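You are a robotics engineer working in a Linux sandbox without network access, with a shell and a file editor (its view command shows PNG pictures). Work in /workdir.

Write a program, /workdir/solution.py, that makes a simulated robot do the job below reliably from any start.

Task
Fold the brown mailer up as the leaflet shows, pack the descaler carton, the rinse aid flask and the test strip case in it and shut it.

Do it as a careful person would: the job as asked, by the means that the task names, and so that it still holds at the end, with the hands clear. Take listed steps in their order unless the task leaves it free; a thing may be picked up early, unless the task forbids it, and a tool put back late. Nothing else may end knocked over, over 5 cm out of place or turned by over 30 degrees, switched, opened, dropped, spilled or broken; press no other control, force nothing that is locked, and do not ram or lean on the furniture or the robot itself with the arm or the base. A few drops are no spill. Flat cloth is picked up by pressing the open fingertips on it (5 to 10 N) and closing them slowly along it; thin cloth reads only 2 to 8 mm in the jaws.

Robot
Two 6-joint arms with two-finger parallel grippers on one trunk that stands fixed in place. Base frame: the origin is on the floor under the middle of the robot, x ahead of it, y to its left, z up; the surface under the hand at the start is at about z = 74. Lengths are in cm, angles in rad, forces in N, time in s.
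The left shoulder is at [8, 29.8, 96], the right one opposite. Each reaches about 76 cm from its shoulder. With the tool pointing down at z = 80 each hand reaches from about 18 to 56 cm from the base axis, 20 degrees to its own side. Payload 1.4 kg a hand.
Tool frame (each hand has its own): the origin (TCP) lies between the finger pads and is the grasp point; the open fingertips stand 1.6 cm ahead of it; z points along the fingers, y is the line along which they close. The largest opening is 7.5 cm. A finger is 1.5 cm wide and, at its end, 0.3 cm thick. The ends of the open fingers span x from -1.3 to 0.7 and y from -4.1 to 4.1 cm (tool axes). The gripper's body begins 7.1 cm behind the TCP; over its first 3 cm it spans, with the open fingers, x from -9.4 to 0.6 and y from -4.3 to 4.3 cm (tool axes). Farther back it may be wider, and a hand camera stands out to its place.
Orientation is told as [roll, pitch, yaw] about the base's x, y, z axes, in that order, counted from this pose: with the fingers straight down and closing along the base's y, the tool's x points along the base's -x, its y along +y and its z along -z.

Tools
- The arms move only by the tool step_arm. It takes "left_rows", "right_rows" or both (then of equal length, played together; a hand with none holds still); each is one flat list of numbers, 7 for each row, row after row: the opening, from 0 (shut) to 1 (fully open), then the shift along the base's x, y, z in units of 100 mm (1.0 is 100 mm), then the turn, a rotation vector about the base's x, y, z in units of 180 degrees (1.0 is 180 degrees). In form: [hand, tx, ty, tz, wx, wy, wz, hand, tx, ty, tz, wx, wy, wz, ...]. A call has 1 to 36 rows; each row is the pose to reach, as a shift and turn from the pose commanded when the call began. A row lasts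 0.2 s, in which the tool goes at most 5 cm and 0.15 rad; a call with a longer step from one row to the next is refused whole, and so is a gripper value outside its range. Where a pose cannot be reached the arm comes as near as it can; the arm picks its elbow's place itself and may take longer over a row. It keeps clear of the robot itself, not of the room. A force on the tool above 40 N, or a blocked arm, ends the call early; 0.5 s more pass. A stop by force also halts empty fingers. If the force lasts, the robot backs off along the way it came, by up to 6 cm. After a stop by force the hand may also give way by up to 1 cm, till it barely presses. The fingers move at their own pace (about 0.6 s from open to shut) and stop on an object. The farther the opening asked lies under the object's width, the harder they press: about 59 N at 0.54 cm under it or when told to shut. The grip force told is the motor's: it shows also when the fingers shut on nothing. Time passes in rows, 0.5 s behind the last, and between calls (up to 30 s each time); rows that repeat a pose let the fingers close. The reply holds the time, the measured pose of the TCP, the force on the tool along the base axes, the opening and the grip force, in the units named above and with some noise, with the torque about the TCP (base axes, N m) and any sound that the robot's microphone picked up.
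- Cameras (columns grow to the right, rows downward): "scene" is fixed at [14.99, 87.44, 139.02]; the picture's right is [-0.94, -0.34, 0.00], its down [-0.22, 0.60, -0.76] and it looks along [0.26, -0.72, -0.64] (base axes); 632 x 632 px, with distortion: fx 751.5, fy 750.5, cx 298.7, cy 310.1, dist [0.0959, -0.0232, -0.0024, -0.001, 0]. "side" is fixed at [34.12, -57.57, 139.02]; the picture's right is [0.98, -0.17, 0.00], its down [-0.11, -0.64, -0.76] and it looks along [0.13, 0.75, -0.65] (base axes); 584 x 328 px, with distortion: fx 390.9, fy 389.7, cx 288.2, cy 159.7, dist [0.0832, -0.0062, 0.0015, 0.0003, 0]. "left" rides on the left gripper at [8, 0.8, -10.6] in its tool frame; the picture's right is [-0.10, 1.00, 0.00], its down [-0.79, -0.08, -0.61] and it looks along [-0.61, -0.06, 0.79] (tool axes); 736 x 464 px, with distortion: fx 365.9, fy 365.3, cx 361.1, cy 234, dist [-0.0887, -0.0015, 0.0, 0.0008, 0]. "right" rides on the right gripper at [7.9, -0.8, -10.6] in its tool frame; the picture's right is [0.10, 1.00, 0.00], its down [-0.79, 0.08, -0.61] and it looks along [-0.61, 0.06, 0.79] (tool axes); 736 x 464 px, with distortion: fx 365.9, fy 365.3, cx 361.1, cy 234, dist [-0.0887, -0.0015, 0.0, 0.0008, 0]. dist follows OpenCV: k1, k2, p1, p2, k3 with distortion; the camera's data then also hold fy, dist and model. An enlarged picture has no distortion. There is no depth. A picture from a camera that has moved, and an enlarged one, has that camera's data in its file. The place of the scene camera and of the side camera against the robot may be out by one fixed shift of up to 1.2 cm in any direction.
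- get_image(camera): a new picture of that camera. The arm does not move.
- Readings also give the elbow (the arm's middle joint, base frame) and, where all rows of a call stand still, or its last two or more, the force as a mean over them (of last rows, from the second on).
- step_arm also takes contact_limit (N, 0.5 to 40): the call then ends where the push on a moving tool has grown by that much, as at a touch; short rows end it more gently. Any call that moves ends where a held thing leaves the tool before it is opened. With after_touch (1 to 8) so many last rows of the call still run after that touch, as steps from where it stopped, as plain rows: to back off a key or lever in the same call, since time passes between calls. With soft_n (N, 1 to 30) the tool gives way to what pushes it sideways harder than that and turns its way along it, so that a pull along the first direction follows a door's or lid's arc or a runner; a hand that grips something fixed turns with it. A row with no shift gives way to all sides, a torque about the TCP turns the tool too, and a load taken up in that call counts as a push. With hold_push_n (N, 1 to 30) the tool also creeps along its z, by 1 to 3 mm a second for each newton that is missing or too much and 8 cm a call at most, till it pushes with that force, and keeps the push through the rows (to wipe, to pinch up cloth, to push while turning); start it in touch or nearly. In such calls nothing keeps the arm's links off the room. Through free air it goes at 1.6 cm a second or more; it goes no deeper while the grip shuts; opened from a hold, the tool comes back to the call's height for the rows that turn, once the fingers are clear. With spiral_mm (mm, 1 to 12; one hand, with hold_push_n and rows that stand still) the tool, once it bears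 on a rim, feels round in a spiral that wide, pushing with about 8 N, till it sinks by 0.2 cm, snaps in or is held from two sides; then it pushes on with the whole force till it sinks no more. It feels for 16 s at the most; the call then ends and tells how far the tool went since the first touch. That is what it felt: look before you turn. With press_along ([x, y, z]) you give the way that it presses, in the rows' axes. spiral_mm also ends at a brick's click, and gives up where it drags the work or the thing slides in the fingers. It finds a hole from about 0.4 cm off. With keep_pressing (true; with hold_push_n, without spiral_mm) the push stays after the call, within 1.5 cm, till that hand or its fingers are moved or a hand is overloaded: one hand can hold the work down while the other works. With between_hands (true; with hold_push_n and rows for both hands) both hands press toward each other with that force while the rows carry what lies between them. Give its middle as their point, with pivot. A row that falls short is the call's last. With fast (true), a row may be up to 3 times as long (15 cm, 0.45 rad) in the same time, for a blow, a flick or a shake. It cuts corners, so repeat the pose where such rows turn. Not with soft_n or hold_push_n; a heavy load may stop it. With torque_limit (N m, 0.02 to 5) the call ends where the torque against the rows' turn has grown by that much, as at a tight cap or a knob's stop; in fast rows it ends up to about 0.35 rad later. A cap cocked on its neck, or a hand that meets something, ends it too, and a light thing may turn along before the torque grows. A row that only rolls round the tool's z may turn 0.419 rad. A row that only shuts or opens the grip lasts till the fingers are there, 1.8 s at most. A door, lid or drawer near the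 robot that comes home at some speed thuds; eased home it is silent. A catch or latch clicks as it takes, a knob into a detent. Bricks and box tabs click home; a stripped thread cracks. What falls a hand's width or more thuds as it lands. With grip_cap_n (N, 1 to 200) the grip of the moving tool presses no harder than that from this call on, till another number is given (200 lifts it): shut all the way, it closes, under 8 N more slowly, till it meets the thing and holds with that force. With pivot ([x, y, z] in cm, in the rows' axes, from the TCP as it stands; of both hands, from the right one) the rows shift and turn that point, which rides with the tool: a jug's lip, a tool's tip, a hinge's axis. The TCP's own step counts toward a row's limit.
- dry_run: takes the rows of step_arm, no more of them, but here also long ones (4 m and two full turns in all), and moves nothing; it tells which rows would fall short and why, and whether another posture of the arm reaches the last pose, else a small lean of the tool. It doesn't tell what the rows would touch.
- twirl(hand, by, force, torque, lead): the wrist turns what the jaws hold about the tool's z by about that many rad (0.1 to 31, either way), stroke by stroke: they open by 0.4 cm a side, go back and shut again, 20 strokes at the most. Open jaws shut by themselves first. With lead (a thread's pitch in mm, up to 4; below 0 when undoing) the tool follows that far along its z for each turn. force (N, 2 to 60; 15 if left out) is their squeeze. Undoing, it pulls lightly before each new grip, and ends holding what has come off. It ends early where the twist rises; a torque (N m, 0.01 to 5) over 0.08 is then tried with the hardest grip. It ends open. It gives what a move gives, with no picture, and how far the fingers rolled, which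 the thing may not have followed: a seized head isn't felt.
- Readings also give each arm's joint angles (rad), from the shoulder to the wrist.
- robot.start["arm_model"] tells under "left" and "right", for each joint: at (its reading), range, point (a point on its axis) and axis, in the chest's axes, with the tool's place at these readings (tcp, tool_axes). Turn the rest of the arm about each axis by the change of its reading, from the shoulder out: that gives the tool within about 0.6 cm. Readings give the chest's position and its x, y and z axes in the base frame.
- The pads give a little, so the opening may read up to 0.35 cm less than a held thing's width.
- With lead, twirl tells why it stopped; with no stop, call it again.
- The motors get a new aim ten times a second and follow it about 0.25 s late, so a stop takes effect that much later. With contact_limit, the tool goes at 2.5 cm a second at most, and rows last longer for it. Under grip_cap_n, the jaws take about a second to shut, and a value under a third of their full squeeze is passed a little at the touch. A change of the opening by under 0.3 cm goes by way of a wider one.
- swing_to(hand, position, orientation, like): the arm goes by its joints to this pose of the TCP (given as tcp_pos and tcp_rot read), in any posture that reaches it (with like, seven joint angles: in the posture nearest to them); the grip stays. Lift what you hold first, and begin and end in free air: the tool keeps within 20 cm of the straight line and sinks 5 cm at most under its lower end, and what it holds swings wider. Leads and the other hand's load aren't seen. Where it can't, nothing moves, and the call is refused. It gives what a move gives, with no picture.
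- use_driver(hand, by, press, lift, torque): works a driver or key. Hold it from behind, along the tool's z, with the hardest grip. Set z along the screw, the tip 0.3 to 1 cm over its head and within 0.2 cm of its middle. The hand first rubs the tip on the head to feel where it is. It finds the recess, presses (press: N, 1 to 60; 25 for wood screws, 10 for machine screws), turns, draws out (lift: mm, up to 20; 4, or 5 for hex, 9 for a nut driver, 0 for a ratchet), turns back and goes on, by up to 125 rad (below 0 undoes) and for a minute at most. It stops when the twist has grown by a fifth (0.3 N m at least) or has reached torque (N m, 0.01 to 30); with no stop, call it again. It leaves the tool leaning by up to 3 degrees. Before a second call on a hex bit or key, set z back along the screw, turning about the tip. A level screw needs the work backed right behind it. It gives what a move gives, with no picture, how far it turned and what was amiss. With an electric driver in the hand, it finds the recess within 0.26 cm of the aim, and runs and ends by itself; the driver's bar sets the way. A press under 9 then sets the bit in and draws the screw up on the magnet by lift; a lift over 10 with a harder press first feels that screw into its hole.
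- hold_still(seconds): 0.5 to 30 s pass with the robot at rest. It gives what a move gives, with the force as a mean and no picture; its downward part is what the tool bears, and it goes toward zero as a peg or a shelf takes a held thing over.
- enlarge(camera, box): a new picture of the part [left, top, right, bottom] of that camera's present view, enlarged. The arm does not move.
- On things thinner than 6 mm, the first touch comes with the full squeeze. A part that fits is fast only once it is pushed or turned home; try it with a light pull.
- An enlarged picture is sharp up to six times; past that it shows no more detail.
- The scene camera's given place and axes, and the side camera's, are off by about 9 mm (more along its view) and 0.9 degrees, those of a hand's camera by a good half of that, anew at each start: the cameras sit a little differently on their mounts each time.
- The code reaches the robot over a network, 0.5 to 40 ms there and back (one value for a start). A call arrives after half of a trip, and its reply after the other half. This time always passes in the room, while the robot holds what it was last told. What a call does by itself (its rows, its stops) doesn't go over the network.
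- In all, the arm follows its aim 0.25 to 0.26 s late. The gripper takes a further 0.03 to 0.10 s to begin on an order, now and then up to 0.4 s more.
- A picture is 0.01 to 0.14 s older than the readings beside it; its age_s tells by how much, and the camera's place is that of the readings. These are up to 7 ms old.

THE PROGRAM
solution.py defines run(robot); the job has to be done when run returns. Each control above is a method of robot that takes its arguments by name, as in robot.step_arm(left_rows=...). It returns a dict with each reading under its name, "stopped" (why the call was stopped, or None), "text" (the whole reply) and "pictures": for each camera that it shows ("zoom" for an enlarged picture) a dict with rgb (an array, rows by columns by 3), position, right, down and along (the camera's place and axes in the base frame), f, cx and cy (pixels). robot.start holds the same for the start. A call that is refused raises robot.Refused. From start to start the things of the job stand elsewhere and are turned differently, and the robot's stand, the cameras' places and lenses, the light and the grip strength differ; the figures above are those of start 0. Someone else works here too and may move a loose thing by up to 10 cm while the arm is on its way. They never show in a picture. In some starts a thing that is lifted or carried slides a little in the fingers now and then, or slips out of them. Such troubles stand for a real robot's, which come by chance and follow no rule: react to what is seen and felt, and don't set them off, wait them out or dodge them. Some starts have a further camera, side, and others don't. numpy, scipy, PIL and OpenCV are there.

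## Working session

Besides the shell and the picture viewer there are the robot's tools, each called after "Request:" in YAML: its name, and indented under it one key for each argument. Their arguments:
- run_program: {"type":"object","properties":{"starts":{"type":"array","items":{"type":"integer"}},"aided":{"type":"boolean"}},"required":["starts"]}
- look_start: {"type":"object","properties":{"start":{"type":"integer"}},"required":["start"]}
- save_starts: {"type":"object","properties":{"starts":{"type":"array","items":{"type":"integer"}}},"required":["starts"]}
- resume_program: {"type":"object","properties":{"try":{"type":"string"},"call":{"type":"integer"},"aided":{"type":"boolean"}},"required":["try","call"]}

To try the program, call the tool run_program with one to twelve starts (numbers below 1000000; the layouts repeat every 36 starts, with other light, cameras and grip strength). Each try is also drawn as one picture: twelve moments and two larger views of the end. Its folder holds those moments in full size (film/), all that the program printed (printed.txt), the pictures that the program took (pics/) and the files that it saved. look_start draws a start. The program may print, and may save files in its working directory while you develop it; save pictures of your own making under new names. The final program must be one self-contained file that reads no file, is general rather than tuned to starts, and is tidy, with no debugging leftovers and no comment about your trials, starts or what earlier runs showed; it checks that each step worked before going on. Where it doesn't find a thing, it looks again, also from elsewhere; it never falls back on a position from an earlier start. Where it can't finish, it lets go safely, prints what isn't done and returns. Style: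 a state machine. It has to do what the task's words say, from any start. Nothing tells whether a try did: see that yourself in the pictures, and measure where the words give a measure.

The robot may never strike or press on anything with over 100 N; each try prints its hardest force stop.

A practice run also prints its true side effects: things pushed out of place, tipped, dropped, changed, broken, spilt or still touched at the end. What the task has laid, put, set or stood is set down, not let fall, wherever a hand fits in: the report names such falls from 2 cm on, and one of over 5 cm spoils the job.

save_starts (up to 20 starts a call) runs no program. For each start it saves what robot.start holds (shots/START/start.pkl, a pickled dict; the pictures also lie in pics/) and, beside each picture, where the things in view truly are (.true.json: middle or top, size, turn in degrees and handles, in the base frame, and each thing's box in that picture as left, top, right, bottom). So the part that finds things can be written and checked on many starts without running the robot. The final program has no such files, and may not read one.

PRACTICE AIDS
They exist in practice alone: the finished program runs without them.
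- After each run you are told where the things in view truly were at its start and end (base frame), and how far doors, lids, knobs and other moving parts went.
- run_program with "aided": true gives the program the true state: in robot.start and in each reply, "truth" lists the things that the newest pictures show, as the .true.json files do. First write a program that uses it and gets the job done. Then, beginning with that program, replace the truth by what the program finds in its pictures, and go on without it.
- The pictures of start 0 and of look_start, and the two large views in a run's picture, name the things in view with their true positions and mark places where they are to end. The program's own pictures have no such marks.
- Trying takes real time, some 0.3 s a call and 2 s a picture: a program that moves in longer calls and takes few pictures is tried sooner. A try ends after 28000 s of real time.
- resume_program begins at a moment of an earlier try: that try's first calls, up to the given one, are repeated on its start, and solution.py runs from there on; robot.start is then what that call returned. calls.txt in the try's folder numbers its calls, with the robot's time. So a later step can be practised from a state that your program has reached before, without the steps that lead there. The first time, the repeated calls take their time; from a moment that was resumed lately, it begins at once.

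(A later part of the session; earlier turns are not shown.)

```bash
cd /workdir && ls -la . dev sim
```

```text
.:
total 76
drwxr-xr-x 10 agent agent  4096 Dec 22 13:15 .
drwxr-xr-x 22 root  root   4096 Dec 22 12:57 ..
drwxr-xr-x  2 agent agent  4096 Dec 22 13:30 data
drwxr-xr-x  2 agent agent  4096 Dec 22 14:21 dev
drwxr-xr-x  2 agent agent  4096 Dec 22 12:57 pics
drwxr-xr-x 25 agent agent  4096 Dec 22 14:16 runs
drwxr-xr-x 38 agent agent  4096 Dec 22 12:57 shots
drwxr-xr-x  2 agent agent  4096 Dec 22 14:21 sim
-rw-r--r--  1 agent agent 26718 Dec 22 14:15 solution.py
drwxr-xr-x  3 agent agent  4096 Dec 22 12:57 start0
drwxr-xr-x  2 agent agent  4096 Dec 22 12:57 view

dev:
total 136
drwxr-xr-x  2 agent agent  4096 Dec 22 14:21 .
drwxr-xr-x 10 agent agent  4096 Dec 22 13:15 ..
-rw-r--r--  1 agent agent 10271 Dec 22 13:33 base.py
-rw-r--r--  1 agent agent  1482 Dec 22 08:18 e1.py
-rw-r--r--  1 agent agent   739 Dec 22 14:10 e10.py
-rw-r--r--  1 agent agent  1253 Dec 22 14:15 e11.py
-rw-r--r--  1 agent agent   779 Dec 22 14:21 e12.py
-rw-r--r--  1 agent agent  1612 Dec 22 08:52 e2.py
-rw-r--r--  1 agent agent  1771 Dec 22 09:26 e3.py
-rw-r--r--  1 agent agent  2160 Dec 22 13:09 e4.py
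-rw-r--r--  1 agent agent  1310 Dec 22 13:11 e5.py
-rw-r--r--  1 agent agent   535 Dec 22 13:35 e6.py
-rw-r--r--  1 agent agent   329 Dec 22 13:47 e7.py
-rw-r--r--  1 agent agent   882 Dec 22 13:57 e8.py
-rw-r--r--  1 agent agent  1835 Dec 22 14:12 e9.py
-rw-r--r--  1 agent agent   905 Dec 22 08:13 kin.py
-rw-r--r--  1 agent agent   486 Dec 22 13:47 mk.py
-rw-r--r--  1 agent agent   875 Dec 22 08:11 mont.py
-rw-r--r--  1 agent agent  3876 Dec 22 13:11 p1.py
-rw-r--r--  1 agent agent  6996 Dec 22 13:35 p2.py
-rw-r--r--  1 agent agent  7227 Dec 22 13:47 p3.py
-rw-r--r--  1 agent agent  4041 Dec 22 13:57 p4.py
-rw-r--r--  1 agent agent 11625 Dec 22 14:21 p5.py
-rw-r--r--  1 agent agent   544 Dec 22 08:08 survey.py
-rw-r--r--  1 agent agent   627 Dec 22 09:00 t.py
-rw-r--r--  1 agent agent  1004 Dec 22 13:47 tap.py
-rw-r--r--  1 agent agent  5651 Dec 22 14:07 v1.py

sim:
total 80
drwxr-xr-x  2 agent agent  4096 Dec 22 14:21 .
drwxr-xr-x 10 agent agent  4096 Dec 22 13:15 ..
-rw-r--r--  1 agent agent  2328 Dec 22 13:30 cal.py
-rw-r--r--  1 agent agent  1293 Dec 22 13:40 fing.py
-rw-r--r--  1 agent agent   362 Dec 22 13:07 go.py
-rw-r--r--  1 agent agent   687 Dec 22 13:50 lay.py
-rw-r--r--  1 agent agent  7355 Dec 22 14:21 model.py
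-rw-r--r--  1 agent agent  1089 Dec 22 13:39 outline.py
-rw-r--r--  1 agent agent 10003 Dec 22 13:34 robot.py
-rwxr-xr-x  1 agent agent   133 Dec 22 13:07 run
-rw-r--r--  1 agent agent   844 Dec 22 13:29 t1.py
-rw-r--r--  1 agent agent   264 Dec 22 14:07 t2.py
-rw-r--r--  1 agent agent   714 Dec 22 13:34 t3.py
-rw-r--r--  1 agent agent  1849 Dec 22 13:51 t4.py
-rw-r--r--  1 agent agent  1024 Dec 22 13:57 t5.py
-rw-r--r--  1 agent agent   405 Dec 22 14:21 t6.py
-rw-r--r--  1 agent agent   695 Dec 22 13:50 top.py
```

```bash
cd /workdir && cat dev/base.py
```

```text
import numpy as np, cv2, pickle, time
from scipy.spatial.transform import Rotation as Ro
np.set_printoptions(precision=2,suppress=True,linewidth=170)
D=np.pi/180
A=lambda *v: np.array(v,float)
def rot(v): return Ro.from_rotvec(np.asarray(v,float)).as_matrix()
def rvec(R): return Ro.from_matrix(R).as_rotvec()
def Rx(a): return rot([a*D,0,0])
def Ry(a): return rot([0,a*D,0])
def Rz(a): return rot([0,0,a*D])
def unit(v): v=np.asarray(v,float); return v/np.linalg.norm(v)
DOWN=np.diag([-1.,1,-1])
def from_rpy(r): return Ro.from_euler('xyz',r).as_matrix()@DOWN
def to_rpy(R): return Ro.from_matrix(R@DOWN).as_euler('xyz')
def aim(z,tail):
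    z=unit(z); x=-np.asarray(tail,float); x=unit(x-z*(x@z)); return np.c_[x,np.cross(z,x),z]
HANDS=('left','right')
SIDE={'left':1,'right':-1}
LO=A(-2.58,-1.53,0.04,-1.535,0.04,-2.058); HI=A(3.01,2.05,3.05,1.535,3.10,2.058)
FORE=np.hypot(24.5,6.0); FORE_A=np.arctan2(6.0,24.5)
def ik(h,p,R):
    """six joint angles (mirror-free signs as read) or None"""
    sg=SIDE[h]; W=p-4.4*R[:,0]-16.63*R[:,2]-A(6,30*sg,96)
    a=np.arctan2(W[1],W[0]); u=A(np.cos(a),np.sin(a),0); n=A(-u[1],u[0],0)
    z=R[:,2]; b=np.arcsin(np.clip(z@n,-1,1)); ph=np.arctan2(-(z@u),-z[2])
    r=np.hypot(W[0],W[1])-2+7.4*np.sin(ph); e=W[2]+7.4*np.cos(ph); d=np.hypot(r,e)
    c=(d*d+26.4**2-FORE**2)/(2*d*26.4)
    if abs(c)>1: return None
    q2=np.arctan2(r,e)-np.arccos(c)
    q3=np.arctan2(r-26.4*np.sin(q2),e-26.4*np.cos(q2))+FORE_A-q2
    R5=rot(A(0,0,a))@rot(A(0,ph,0))@rot(A(b,0,0))@DOWN; M=R5.T@R
    g=np.arctan2(M[1,0],M[0,0])
    return A(-sg*a,q2,q3,ph+np.pi-q2-q3,np.pi/2+sg*b,-sg*g)
def fk(h,q):
    sg=SIDE[h]; a=-sg*q[0]; ph=q[1]+q[2]+q[3]-np.pi; Y=rot(A(0,0,a))
    f=q[1]+q[2]-FORE_A
    W=A(2+26.4*np.sin(q[1])+FORE*np.sin(f)-7.4*np.sin(ph),0,26.4*np.cos(q[1])+FORE*np.cos(f)-7.4*np.cos(ph))
    R=Y@rot(A(0,ph,0))@rot(A(sg*(q[4]-np.pi/2),0,0))@DOWN@rot(A(0,0,-sg*q[5]))
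    return A(6,30*sg,96)+Y@W+4.4*R[:,0]+16.63*R[:,2],R
def margin(h,p,R):
    q=ik(h,p,R)
    return -9 if q is None else min((q-LO).min(),(HI-q).min(),q[2]-FORE_A-0.2)
KP=A(80,80,80,10,10,10)
class Rig:
    def __init__(s,robot):
        s.robot=robot; s.r=robot.start; s.log=[]; s.quiet=False
        if 'left_tcp_pos' not in s.r: s.r=robot.hold_still(seconds=0.5)
        s.off={h:np.zeros(6) for h in HANDS}; s.cap={h:200 for h in HANDS}
        s.cmd={h:s.read(h) for h in HANDS}; s.des=dict(s.cmd); s.grip={h:min(1,s.r[h+'_gripper_width']/7.5) for h in HANDS}
        s.band={h:np.array([[-.25,-1.3,-1.0,-.9,-.6,-.6],[.25,1.3,.8,.9,.6,.6]])*D for h in HANDS}
        s.dirn={h:np.zeros(6) for h in HANDS}; s.push={h:np.zeros(6) for h in HANDS}
    def read(s,h): return A(*s.r[h+'_tcp_pos']),from_rpy(s.r[h+'_tcp_rot'])
    def pose(s,h): return fk(h,s.q(h))
    def force(s,h): return A(*s.r[h+'_force'])
    def q(s,h): return np.delete(A(*s.r[h+'_joint angles']),2)+s.off[h]
    def comp(s,h,q,w=None):
        w=s.push[h] if w is None else w
        if w.any(): q=q+(jac(h,q).T@A(*(w[:3]/100),*w[3:]))/KP
        lo,hi=s.band[h]; return fk(h,np.clip(q-s.off[h]+(lo+hi)/2+(hi-lo)/2*s.dirn[h],LO,HI))
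    def send(s,seq,kw={}):
        hs=list(seq); N=len(seq[hs[0]])
        for a in range(0,N,36):
            args={}
            for h in hs:
                p0,R0=s.cmd[h]
                args[h+'_rows']=[float(x) for p,R,g in seq[h][a:a+36] for x in (min(1,max(0,g)),*((p-p0)/10),*(rvec(R@R0.T)/np.pi))]
            s.r=s.robot.step_arm(**args,**kw)
            for h in hs:
                p,R,g=seq[h][a:a+36][-1]; s.cmd[h]=(p,R); s.grip[h]=g
            s.log.append((s.r['t'],{h:(s.cmd[h],s.des[h],s.q(h),A(*s.force(h),*s.r[h+'_torque'])) for h in HANDS}))
            extra=[l for l in s.r['text'].split('\n') if not l.startswith(('t:','left_','right_','chest','left joints','right joints','stops so far'))]
            if extra: print('  !!',s.r['t'],' | '.join(extra))
            if s.r['stopped'] or 'out of reach' in s.r['text']:
                for h in hs: s.cmd[h]=s.read(h); s.des[h]=s.pose(h); s.dirn[h][:]=0; s.push[h]=np.zeros(6)
                return False
        return True
    def play(s,step=2.5,turn=0.1,hold=0,kw={},free=False,**paths):
        """paths: hand -> list of (p,R,grip), same length; played together"""
        hs=list(paths); seq={h:[] for h in hs}; last={h:(*s.des[h],s.grip[h],s.push[h]) for h in hs}
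        for k in range(len(paths[hs[0]])):
            n=1; tg={}
            for h in hs:
                p,R,g,w=(*paths[h][k],np.zeros(6))[:4]; p0,R0,g0,w0=last[h]
                tg[h]=(p0 if p is None else np.asarray(p,float),R0 if R is None else R,g0 if g is None else g,w0 if w is None else w)
                n=max(n,int(np.ceil(np.linalg.norm(tg[h][3][:3]-w0[:3])/4-1e-6)))
                n=max(n,int(np.ceil(np.linalg.norm(tg[h][0]-p0)/step-1e-6)),int(np.ceil(np.linalg.norm(rvec(tg[h][1]@R0.T))/turn-1e-6)))
            for h in hs:
                p,R,g,f=tg[h]; p0,R0,g0,f0=last[h]; w=rvec(R@R0.T)
                for i in range(1,n+1): seq[h].append((p0+(p-p0)*i/n,rot(w*i/n)@R0,g0+(g-g0)*i/n,f0+(f-f0)*i/n))
                last[h]=tg[h]
        for h in hs:
            for p,R,g,f in seq[h]:
                if margin(h,p,R)<0: raise RuntimeError('out of reach %s %s %s'%(h,p,ik(h,p,R)))
        out={}; q_before={h:s.q(h) for h in hs}
        for h in hs:
            q0=ik(h,*s.des[h]); out[h]=[]
            for p,R,g,f in seq[h]:
                q=ik(h,p,R); s.dirn[h]=np.clip(s.dirn[h]+np.clip((q-q0)/(0.15*D),-1,1),-1,1); q0=q
                out[h].append((*s.comp(h,q,f),g))
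            out[h]+=[out[h][-1]]*hold
            s.des[h]=seq[h][-1][:2]; s.push[h]=seq[h][-1][3]
        ok=s.send(out,kw)
        if ok and free:
            for h in hs: s.learn(h,q_before[h])
        return ok
    def learn(s,h,q0):
        q=s.q(h); e=ik(h,*s.cmd[h])+s.off[h]-q
        for j in range(6):
            d=s.dirn[h][j]
            if abs(d)>0.99 and ((q[j]-q0[j])*d>0.1*D or (e[j]-s.band[h][int(d>0),j])*d>0) and abs(e[j])<2.5*D:
                s.band[h][int(d>0),j]+=0.6*(e[j]-s.band[h][int(d>0),j])
    def dry(s,**paths):
        args={}
        for h in paths:
            p0,R0=s.cmd[h]; args[h+'_rows']=[float(x) for p,R,g in paths[h] for x in (g,*((p-p0)/10),*(rvec(R@R0.T)/np.pi))]
        return s.robot.dry_run(**args)['text']
    def go(s,h,p=None,R=None,g=None,**k): return s.play(**{h:[(p,R,g,None)]},**k)
    def travel(s,h,p,R,g=None,**k):
        q0=ik(h,*s.des[h]); q1=ik(h,p,R)
        if margin(h,p,R)<0: raise RuntimeError('out of reach %s %s %s'%(h,p,q1))
        n=int(max(np.abs(q1-q0).max()/0.11,np.linalg.norm(p-s.des[h][0])/3.5))+1
        return s.play(**{h:[(*fk(h,q0+(q1-q0)*i/n),g) for i in range(1,n+1)]},step=4.4,turn=0.135,**k)
    def err(s,h):
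        pm,Rm=s.pose(h); p,R=s.des[h]; return p-pm,rvec(R@Rm.T)
    def settle(s,*hs,tol=0.15,n=4):
        for i in range(n):
            todo=[h for h in hs if np.linalg.norm(s.err(h)[0])>tol]
            if not todo: break
            q0={h:s.q(h) for h in todo}; seq={}
            for h in todo:
                q=ik(h,*s.des[h]); e=q-q0[h]
                s.dirn[h]=np.where(abs(e)>A(.06,.08,.08,.15,.15,.4)*D,np.sign(e),s.dirn[h]*0.5)
                seq[h]=[(*s.comp(h,q),s.grip[h])]*2
            s.send(seq)
            for h in todo: s.learn(h,q0[h])
    def show(s,h,tag=''):
        p,R=s.pose(h); e,w=s.err(h); print(tag,'t%.1f'%s.r['t'],h[0],'p',p,'err',e,'w',np.round(w/D,1),'F',s.force(h),'g',s.r[h+'_gripper_width'])
    def pic(s,c):
        r=s.robot.get_image(camera=c); s.truth=r.get('truth'); return r['pictures'][c]
    def zoom(s,c,P,rad):
        k=s.robot.start['pictures'].get(c) or s.pic(c)
        q=np.asarray(P)-k['position']; z=q@k['along']
        u=k['cx']+k['f']*q@k['right']/z; v=k['cy']+k['f']*q@k['down']/z; d=k['f']*rad/z
        H,W=k['rgb'].shape[:2]
        r=s.robot.enlarge(camera=c,box=[int(max(u-d,0)),int(max(v-d,0)),int(min(u+d,W)),int(min(v+d,H))]); s.truth=r.get('truth')
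        return r['pictures']['zoom']
def things(r):
    t=r['truth'] if isinstance(r,dict) and 'truth' in r else r
    if isinstance(t,dict): t=t['things']
    return {x['name'].replace('brown mailer ','').replace('brown ',''):x for x in t}
def angles(r):
    T=things(r); m=T.get('mailer')
    ab=lambda n:''.join(w[0] for w in n.split()).upper()
    return (('%s y%s t%s '%(m['centre'],m['yaw'],m['tilt'])) if m else '')+' '.join('%s=%.0f'%(ab(n),T[n]['now']) for n in sorted(T) if 'now' in T[n])

class Frame:
    def __init__(s,c,yaw): s.c=A(c[0],c[1],74.0); s.R=Rz(yaw); s.yaw=yaw
    def P(s,*v): return s.c+s.R@A(*v)
    def V(s,*v): return s.R@A(*v)
    def tool(s,tip,z,tail,g=0,off=(0,0,1.6),f=(0,0,0)):
        R=aim(s.V(*z),s.V(*tail)); F=s.V(*f); return s.P(*tip)-R@A(*off),R,g,A(*F,*np.cross(R@A(*off)/100,F))
def truth_frame(r):
    m=things(r)['mailer']; return Frame(m['centre'],m['yaw'])
sn=lambda a:np.sin(a*D); cs=lambda a:np.cos(a*D)
def project(k,P):
    q=np.asarray(P,float)-k['position']; z=q@k['along']; z=np.where(z>0.5,z,np.nan)
    x=q@k['right']/z; y=q@k['down']/z
    if 'dist' in k:
        k1,k2,p1,p2,k3=k['dist']; r2=x*x+y*y; r2=np.where(r2<2.2,r2,np.nan); s=1+r2*(k1+r2*(k2+r2*k3))
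        x,y=x*s+2*p1*x*y+p2*(r2+2*x*x),y*s+p1*(r2+2*y*y)+2*p2*x*y
    return np.stack([k['cx']+k['f']*x,k['cy']+k.get('fy',k['f'])*y],-1)
def rays(k,uv):
    uv=np.asarray(uv,float); x=(uv[...,0]-k['cx'])/k['f']; y=(uv[...,1]-k['cy'])/k.get('fy',k['f'])
    if 'dist' in k:
        k1,k2,p1,p2,k3=k['dist']; a,b=x,y
        for _ in range(8):
            r2=x*x+y*y; s=1+r2*(k1+r2*(k2+r2*k3))
            x,y=(a-2*p1*x*y-p2*(r2+2*x*x))/s,(b-p1*(r2+2*y*y)-2*p2*x*y)/s
    return x[...,None]*k['right']+y[...,None]*k['down']+k['along']
def on_plane(k,uv,z):
    d=rays(k,uv); return k['position']+d*((z-k['position'][2])/d[...,2])[...,None]
def sample(k,P):
    uv=np.nan_to_num(project(k,P),nan=-99).astype(np.float32)
    return cv2.remap(k['rgb'],uv[...,0],uv[...,1],cv2.INTER_LINEAR)
def jac(h,q,off=(0,0,0)):
    """6x6: tip velocity (cm) and turn (rad) per joint rad"""
    p0,R0=fk(h,q); J=np.zeros((6,6))
    for j in range(6):
        d=np.zeros(6); d[j]=1e-5; p,R=fk(h,q+d)
        J[:3,j]=(p+R@A(*off)-p0-R0@A(*off))/1e-5; J[3:,j]=rvec(R@R0.T)/1e-5
    return J
```

```bash
cd /workdir && cat dev/p5.py
```

```text
from itertools import product
X,Y,Z=np.eye(3)
HAND={1:'right',-1:'left'}
OTHER={'left':'right','right':'left'}
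def way(o,a): return o*cs(a)+Z*sn(a)
def W(tip,z,tail,g=0,f=(0,0,0),jaw=None,lean=0):
    """waypoint in the box frame; jaw: direction of the finger whose tip is placed"""
    R=aim(z,tail)@Ry(-lean); off=A(0.6*np.clip(lean/8,-1,1),0 if jaw is None else np.sign(R[:,1]@jaw)*3.75*g,1.6)
    return A(*tip)-R@off,R,g,A(*f,*np.cross(R@off/100,f))
def world(F,path): return [(F.c+F.R@p,F.R@R,g,A(*F.R@w[:3],*F.R@w[3:])) for p,R,g,w in path]
def turned(path,about,Q,shift=0): return [(about+Q@(p-about)+shift,Q@R,g,A(*Q@w[:3],*Q@w[3:])) for p,R,g,w in path]
def loaded(w,f,m=(0,0,0)): return w[0],w[1],w[2],A(*f,*m)
def opened(w,g): return w[0],w[1],g,w[3]
def drawn(w,d,g=None): return w[0]-d*w[1][:,2],w[1],w[2] if g is None else g,np.zeros(6)
def raised(w,d,g=None): return w[0]+d*Z,w[1],w[2] if g is None else g,np.zeros(6)
FINGER=np.array([(-0.2,0.2,0.7,0.9),(-1.2,0.3,-1.7,1.8),(-1.4,0.9,-4.6,2.2),(-5,0.7,-5,1.8),(-8,0.3,-6,1.5)])
BODY=np.array([(x,y,-8,2.0) for x in (-1,-7.8) for y in (-2.8,0,2.8)]+[(-4.4,y,-8.8,2.2) for y in (-3.4,3.4)]+[(-4.4,0,z,3.3) for z in (-11.5,-15.5,-19)]+[(1,0,-13,1),(4.5,0,-12.5,1),(8.5,0,-11.3,1.9)])
def balls(h,p,R,g,q=None):
    q=ik(h,p,R) if q is None else q; a=-SIDE[h]*q[0]; u=A(np.cos(a),np.sin(a),0); d=lambda t:u*np.sin(t)+Z*np.cos(t)
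    B=np.vstack([(FINGER+(0,3.75*g,0,0))*(1,k,1,1) for k in (1,-1)]+[BODY]); B[:,:3]=p+B[:,:3]@R.T
    S=A(6,30*SIDE[h],96)+2*u; E=S+26.4*d(q[1]); J=E+FORE*d(q[1]+q[2]-FORE_A); ph=q[1]+q[2]+q[3]-np.pi; Wc=J-7.4*d(ph); n=d(ph+np.pi/2); K=E+6*d(q[1]+q[2]-np.pi/2)
    arm=[(*(Wc+4.5*n),3.8),(*J,4.6)]+[(*(K+(J-K)*t),4.0) for t in (0.05,0.25,0.45,0.65,0.82)]+[(*E,5.0)]+[(*(S+(E-S)*t),4.2) for t in (0.5,0.75)]
    return np.vstack([B,arm])
def gap(B,C): return (np.linalg.norm(B[:,None,:3]-C[None,:,:3],axis=2)-B[:,None,3]-C[None,:,3]).min()
def room(B): return min((np.hypot(np.maximum(B[:-3,0]-15,0),np.maximum(B[:-3,2]-89,0))-B[:-3,3]).min(),(B[10:,2]-B[10:,3]).min()-74)
def ease(h,path):
    """how easily the hand follows a path (above 0: it can), and the room it sweeps"""
    m=1; swept=[]
    for p,R,g,w in path:
        q=ik(h,p,R); m=min(m,(margin(h,p,R)-0.03)/0.25,-1 if q is None else (q[2]-FORE_A-0.4)/0.5)
        if m<0: return m-1,None
        swept.append(balls(h,p,R,g)); m=min(m,(room(swept[-1])-0.8)/3)
    return m,np.vstack(swept)
def pry(H,o,L,tail,lean,top=28,N=21):
    a0=max(L+0.7-7.5,-0.5); wide=L+0.7-a0; P=H+o*a0+0.3*Z
    def w(a,width,up=0,f=0,edge=0):
        p,R,g,F=W(P+up*Z,-way(o,a+90),tail,width/7.5,-f*Z,-o,lean); F[3:]+=np.cross(o*0.07,-edge*Z); return p,R,g,F
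    sq=lambda w,by=1.0:opened(w,w[2]-by/7.5)
    return dict(over=[w(-2,wide,6),w(-2,wide,0.9)],press=[w(-2,wide,0,3),w(-2.3,wide,0,N,2)],close=[sq(w(-2.3,L-a0,0,N,2))],
        lift=[sq(w(a,L-a0*cs(a),0,N,-a/20)) for a in np.linspace(0,top,5)[1:]],leave=[w(top,7.5,0,N),w(top,7.5,0.3,2),w(top-4,7.5,2),w(top/2,7.5,6)])
def wedge(H,o,L,tail,lean,t,top,k,a0=10,pre=5.5,rest=88):
    r=L-1.2; k=1.2*k; shut=t>22; full=0 if shut else 7.5; H=H+0.3*o*shut
    def w(a,r,width,f=(0,0,0),up=0,t=t): return W(H+way(o,a)*r+(0.15+up)*Z+0.15*way(o,a-90)*min(1,a/60),-way(o,90-t),tail,width/7.5,f,o,lean)
    def at(a):
        e=90-t; bite=np.interp(a,(a0,35,70),(L*sn(a0)-0.3,L*sn(a0)-0.3,L-r)); Ft=k*(0.47*a+5)*D/(L/100 if a<e else r/100)
        f=Ft*way(o,a+90)-np.interp(a,(30,70,100,140),(pre,3,2.5,1))*way(o,a); wd=np.interp(a,(20,80),(full,0.4*full))
        if a<e: return W(H+0.15*Z+way(o,a)*L-bite*way(o,e-12*shut),-way(o,e),tail,wd/7.5,f,o,lean)
        return w(a,r,wd,f)
    low=0.15 if t>4 else 0.35; first=at(a0)
    return dict(over=[w(0,L+1,full,up=6),w(0,L+1,full,up=low+0.1)],meet=[raised(first,0),first],lift=[at(a) for a in np.arange(a0+10,91,10)],
        fold=[at(a) for a in np.linspace(100,top,6)],back=[at(a) for a in np.linspace(top,rest+10,4)[1:]]+[loaded(at(rest),(0,0,0))])
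def holder(P,tail,lean,tilt=0,g=1,f=25):
    z=-way(np.cross(tail,Z),90+tilt); w=lambda up,f=0:W(A(*P,0.3+up),z,tail,g,-f*Z,lean=lean)
    return dict(over=[w(11),w(0.8)],press=[w(0,3),w(0,3),w(0,f)],leave=[w(0),w(1.5),w(11)])
def clamp(P,z,tail,lean): return W(P,z,tail,0,lean=lean)
def flat(m): return [w for part in m.values() for w in part]
def ends(m): return [w for part in m.values() for w in (part[0],part[len(part)//2],part[-1])]
FLAP={'front wall':(A(0,-5.39,0),-Y,6.91,0.317),'right lid wing':(A(8.72,18.3,0),X,6.0,0.16),'left lid wing':(A(-8.72,18.3,0),-X,6.0,0.16),
      'right inner wall':(A(17.41,0,0),X,6.89,0.086),'left inner wall':(A(-17.41,0,0),-X,6.89,0.086)}
def ranked(F,options):
    out=[]
    for h,m,cost,tag in options:
        e,B=ease(h,world(F,ends(m)))
        if e>0: out.append((e-cost,h,m,B,tag))
    return sorted(out,key=lambda x:-x[0])
def plan_pry(F,name,hands=HANDS):
    H,o,L,k=FLAP[name]; n=np.cross(Z,o)
    return ranked(F,((h,pry(H+d*n,o,L,sg*n,lean,top),abs(lean)/60+(30-top)/12,(d,sg,lean,top)) for h in hands for d in ((-7,-3.5,3.5,7) if 'front' in name else (0,)) for sg in (1,-1) for lean in (-14,0,12,22,30) for top in (26,30)))
def plan_wedge(F,name,top,spots,hands=HANDS):
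    H,o,L,k=FLAP[name]; n=np.cross(Z,o); best=None
    for h in hands:
        push=ranked(F,((h,wedge(H+d*n,o,L,sg*n,lean,t,top,k),abs(lean)/100+max(0,20-t+12*(t>22))/50,(d,sg,lean,t)) for d in ((-7,-3.5,3.5,7) if 'front' in name else (0,)) for sg in (1,-1) for lean in (-15,0,15,28) for t in (0,10,20,25,32)))[:20]
        hold=ranked(F,((OTHER[h],holder(P,Rz(a)@X,lean),c,(P,a,lean)) for P,c in spots for a in range(0,360,45) for lean in (-20,0,18,30)))
        for a in push:
            for b in hold:
                sc=min(a[0],b[0])+0.2*(a[0]+b[0])-abs((A(*b[4][0],0)-H)@n-a[4][0])/25
                if best and sc<best[0]: continue
                g=gap(a[3],balls(b[1],*world(F,b[2]['press'])[0][:3])); sc-=max(0,6-g)/5
                if g>3.5 and (not best or sc>best[0]): best=(sc,a,b,g)
    return best
BASE_SPOTS=[((x,y),0) for x in (-7,-3.5,0,3.5,7) for y in (-1,1)]
class Job:
    def __init__(s,robot):
        s.G=Rig(robot); s.robot=robot; s.F=truth_frame(s.G.r); s.held={}; s.shots=True; s.sim=type(getattr(robot,'_r',robot)).__name__=='Sim'
    def look(s,h=None):
        if not s.sim and 'mailer' not in things(s.G.r): s.G.zoom('side',s.F.P(0,3,3),16); s.G.r['truth']=s.G.truth
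        s.F=truth_frame(s.G.r)
    def mark(s,tag,h=None):
        r=s.G.r; print('%-9s'%tag,'t%.0f'%r['t'],' '.join(w for w in angles(r).split() if not w.endswith(('=0','=-0'))),*(['| e',s.F.R.T@s.G.err(h)[0],'w',np.round(s.F.R.T@s.G.err(h)[1]/D),'F',np.round(s.F.R.T@s.G.force(h)),'g',r[h+'_gripper_width'],r[h+'_gripper_force']] if h else []))
        if s.sim: s.robot.snap(tag); s.robot.report()
    def shot(s,cams=('side',),at=(0,5,5),rad=22):
        if not s.sim and s.shots:
            for c in cams: s.G.zoom(c,s.F.P(*at),rad)
    def move(s,h,path,**k): return s.G.play(**{h:world(s.F,path)},**k)
    def wait(s,t): s.G.r=s.robot.hold_still(seconds=t)
    def park(s,h):
        p,R=s.G.des[h]; s.G.go(h,A(p[0],p[1],max(p[2],88)),R); s.G.travel(h,A(30,36*SIDE[h],96),DOWN)
    def over(s,h,w,z=87):
        (p,R,g,_),=world(s.F,[w]); s.G.travel(h,A(p[0],p[1],max(p[2],z)),R,g)
    def hold(s,h,m):
        s.over(h,m['over'][0]); s.move(h,m['over'],step=2,hold=1,free=True); s.move(h,m['press'],step=0.4); s.held[h]=m
    def let_go(s,h): s.move(h,s.held.pop(h)['leave'],step=1.5)
    def pry(s,name,hands=HANDS):
        sc,h,m,B,tag=plan_pry(s.F,name,hands)[0]; print('pry',name,h,tag,round(sc,2))
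        s.over(h,m['over'][0]); s.move(h,m['over'],hold=1,free=True); s.G.settle(h); s.move(h,m['press'],step=0.4,hold=1); s.mark('pressed',h)
        s.move(h,m['close'],hold=4,kw=dict(grip_cap_n=13)); s.mark('pinched',h); s.move(h,m['lift'],step=2,turn=0.1,hold=8); s.mark('tilted',h)
        s.move(h,m['leave'],step=1.5,kw=dict(grip_cap_n=200)); s.look(h); s.mark('pried'); return h
    def wedge(s,name,top,spots,hands=HANDS,wait=10):
        sc,a,b,g=plan_wedge(s.F,name,top,spots,hands); print('wedge',name,a[1],a[4],'hold',b[4],'gap %.1f score %.2f'%(g,sc)); h,m=a[1:3]
        s.park(h); s.hold(b[1],b[2]); s.over(h,m['over'][0]); s.move(h,m['over'],hold=1,free=True); s.G.settle(h); s.mark('beside',h)
        s.move(h,m['meet'],step=0.5,hold=1); s.mark('met',h); s.move(h,m['lift'][:3],step=1); s.mark('lifting',h); s.move(h,m['lift'][3:],step=1); s.mark('lifted',h)
        if top>100: s.move(h,m['fold'],step=1); s.mark('folded',h); s.wait(wait); s.mark('held',h); s.move(h,m['back'],step=1.5); s.mark('eased',h)
        return h,m
    def carry(s,h,grip,c,yaw):
        F0=s.F; n=int(max(abs(yaw-F0.yaw)/6,np.linalg.norm(A(*c)-F0.c[:2])/1.5))+2
        Fs=[Frame(F0.c[:2]+(A(*c)-F0.c[:2])*u,F0.yaw+(yaw-F0.yaw)*u) for u in np.linspace(0,1,n)]
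        s.G.play(**{h:[world(F,[raised(grip,0.4)])[0] for F in Fs]+world(Fs[-1],[grip])},turn=0.13,hold=1); s.F=Fs[-1]; s.G.settle(h); s.mark('carried',h)
def ear(k,j,top=158,wall=88):
    """k: right/left, j: back/front"""
    up=way(j*Y,wall); n=way(j*Y,wall+90); H=A(k*9.49,j*5.39,0.15)
    def w(e,g=0,m=0):
        d=k*X*cs(e)+n*sn(e); p,R,g,_=W(H+3.4*d+4.4*up,-up,-j*d,g,lean=22*(j>0)); return p,R,g,A(0,0,0,*(m*0.128*(0.47*e+5)*D*np.cross(d,-k*X*sn(e)+n*cs(e))))
    e0=0 if j>0 else 22
    first=W(H+3.2*k*X+4.4*up+0.7*j*Y,-up,-j*(k*X*cs(e0)+n*sn(e0)),0.45,lean=22*(j>0))
    return dict(over=[raised(first,7),first],shut=[w(e0+8,0.3),w(e0+8)],fold=[w(e,0,1) for e in np.linspace(e0+20,top,12)],back=[w(e,0,(e-90)/70) for e in np.linspace(top,92,6)[1:]],leave=[w(92,0.25),w(92,0.25),raised(w(92,0.25),7)])
def side_point(k,a,b,r):
    o=k*X; return A(k*9.82,-0.4,0.15)+6.91*way(o,a)+0.68*way(o,a+b/2)+r*way(o,a+b)+0.15*way(o,a+b-90)
def roll(k,lean=22):
    o=k*X
    def w(a,b,r,t,width,f=(0,0,0),back=0): return W(side_point(k,a,b,r)+back*o,-way(o,90-t),Y,width/7.5,f,-o,lean)
    def edge(a,b,bite,pre):
        return W(side_point(k,a,b,6.89)+0.3*o-bite*way(o,70),-way(o,58),Y,0,-pre*way(o,a+b/2)+1.5*way(o,a+b+90),-o,lean)
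    start=W(A(k*25.5,-0.4,0.4),-way(o,58),Y,0,lean=lean)
    return dict(over=[raised(start,6),start],meet=[edge(0,11,0.9,2.5)],lift=[edge(8,18,0.9,3),edge(16,24,1.0,2.5),edge(26,30,1.8,2),edge(36,36,3.2,1)],
      curl=[w(46,44,3.3,33,0,-2.5*o,0.3),w(60,50,3.3,35,0,-3*o,0.3),w(74,58,3.3,38,3,3*way(o,215),0.2),w(84,72,3.3,38,7.5,3*way(o,225)),w(90,88,3.3,36,7.5,3*way(o,240))],
      home=[w(91,90,3.3,34,4.5,-2*Z)],down=[w(91,b,3.3,t,(0.68*sn(b/2)+3.3*sn(b)-0.15*cs(b)+0.1)/cs(t)-0.35,-f*Z) for b,t,f in ((110,26,3),(130,17,3),(150,8,2),(168,2,1))],
      shut=[w(90,180,3.5,0,0.98),opened(w(90,180,3.5,0,0.98),0)],leave=[opened(w(90,180,3.5,0,0.98),0.35),raised(w(90,180,3.5,0,0.98),8,0.35)])
def do_ear(s,k,j):
    h=HAND[k]; m=ear(k,j); s.over(h,m['over'][0],90); s.move(h,m['over'],hold=1,free=True); s.G.settle(h); s.move(h,m['shut'],hold=3); s.mark('ear held',h)
    s.move(h,m['fold'][:6],turn=0.13); s.mark('ear half',h); s.move(h,m['fold'][6:],turn=0.13); s.mark('ear over',h); s.wait(5); s.move(h,m['back'],turn=0.13); s.mark('ear back',h); s.move(h,m['leave']); s.mark('ear free')
def do_side(s,k):
    h=HAND[k]; m=roll(k); s.over(h,m['over'][0],88); s.move(h,m['over'],hold=1,free=True); s.G.settle(h); s.move(h,m['meet'],step=0.5,hold=1); s.mark('met',h)
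    for part in ('lift','curl','home','down'):
        for w in m[part]: s.move(h,[w],step=1); s.mark(part,h)
    s.move(h,m['shut'],hold=4); s.mark('shut',h); s.shot(at=(0,0,4),rad=16); s.move(h,m['leave'],hold=1); s.mark('left')
```

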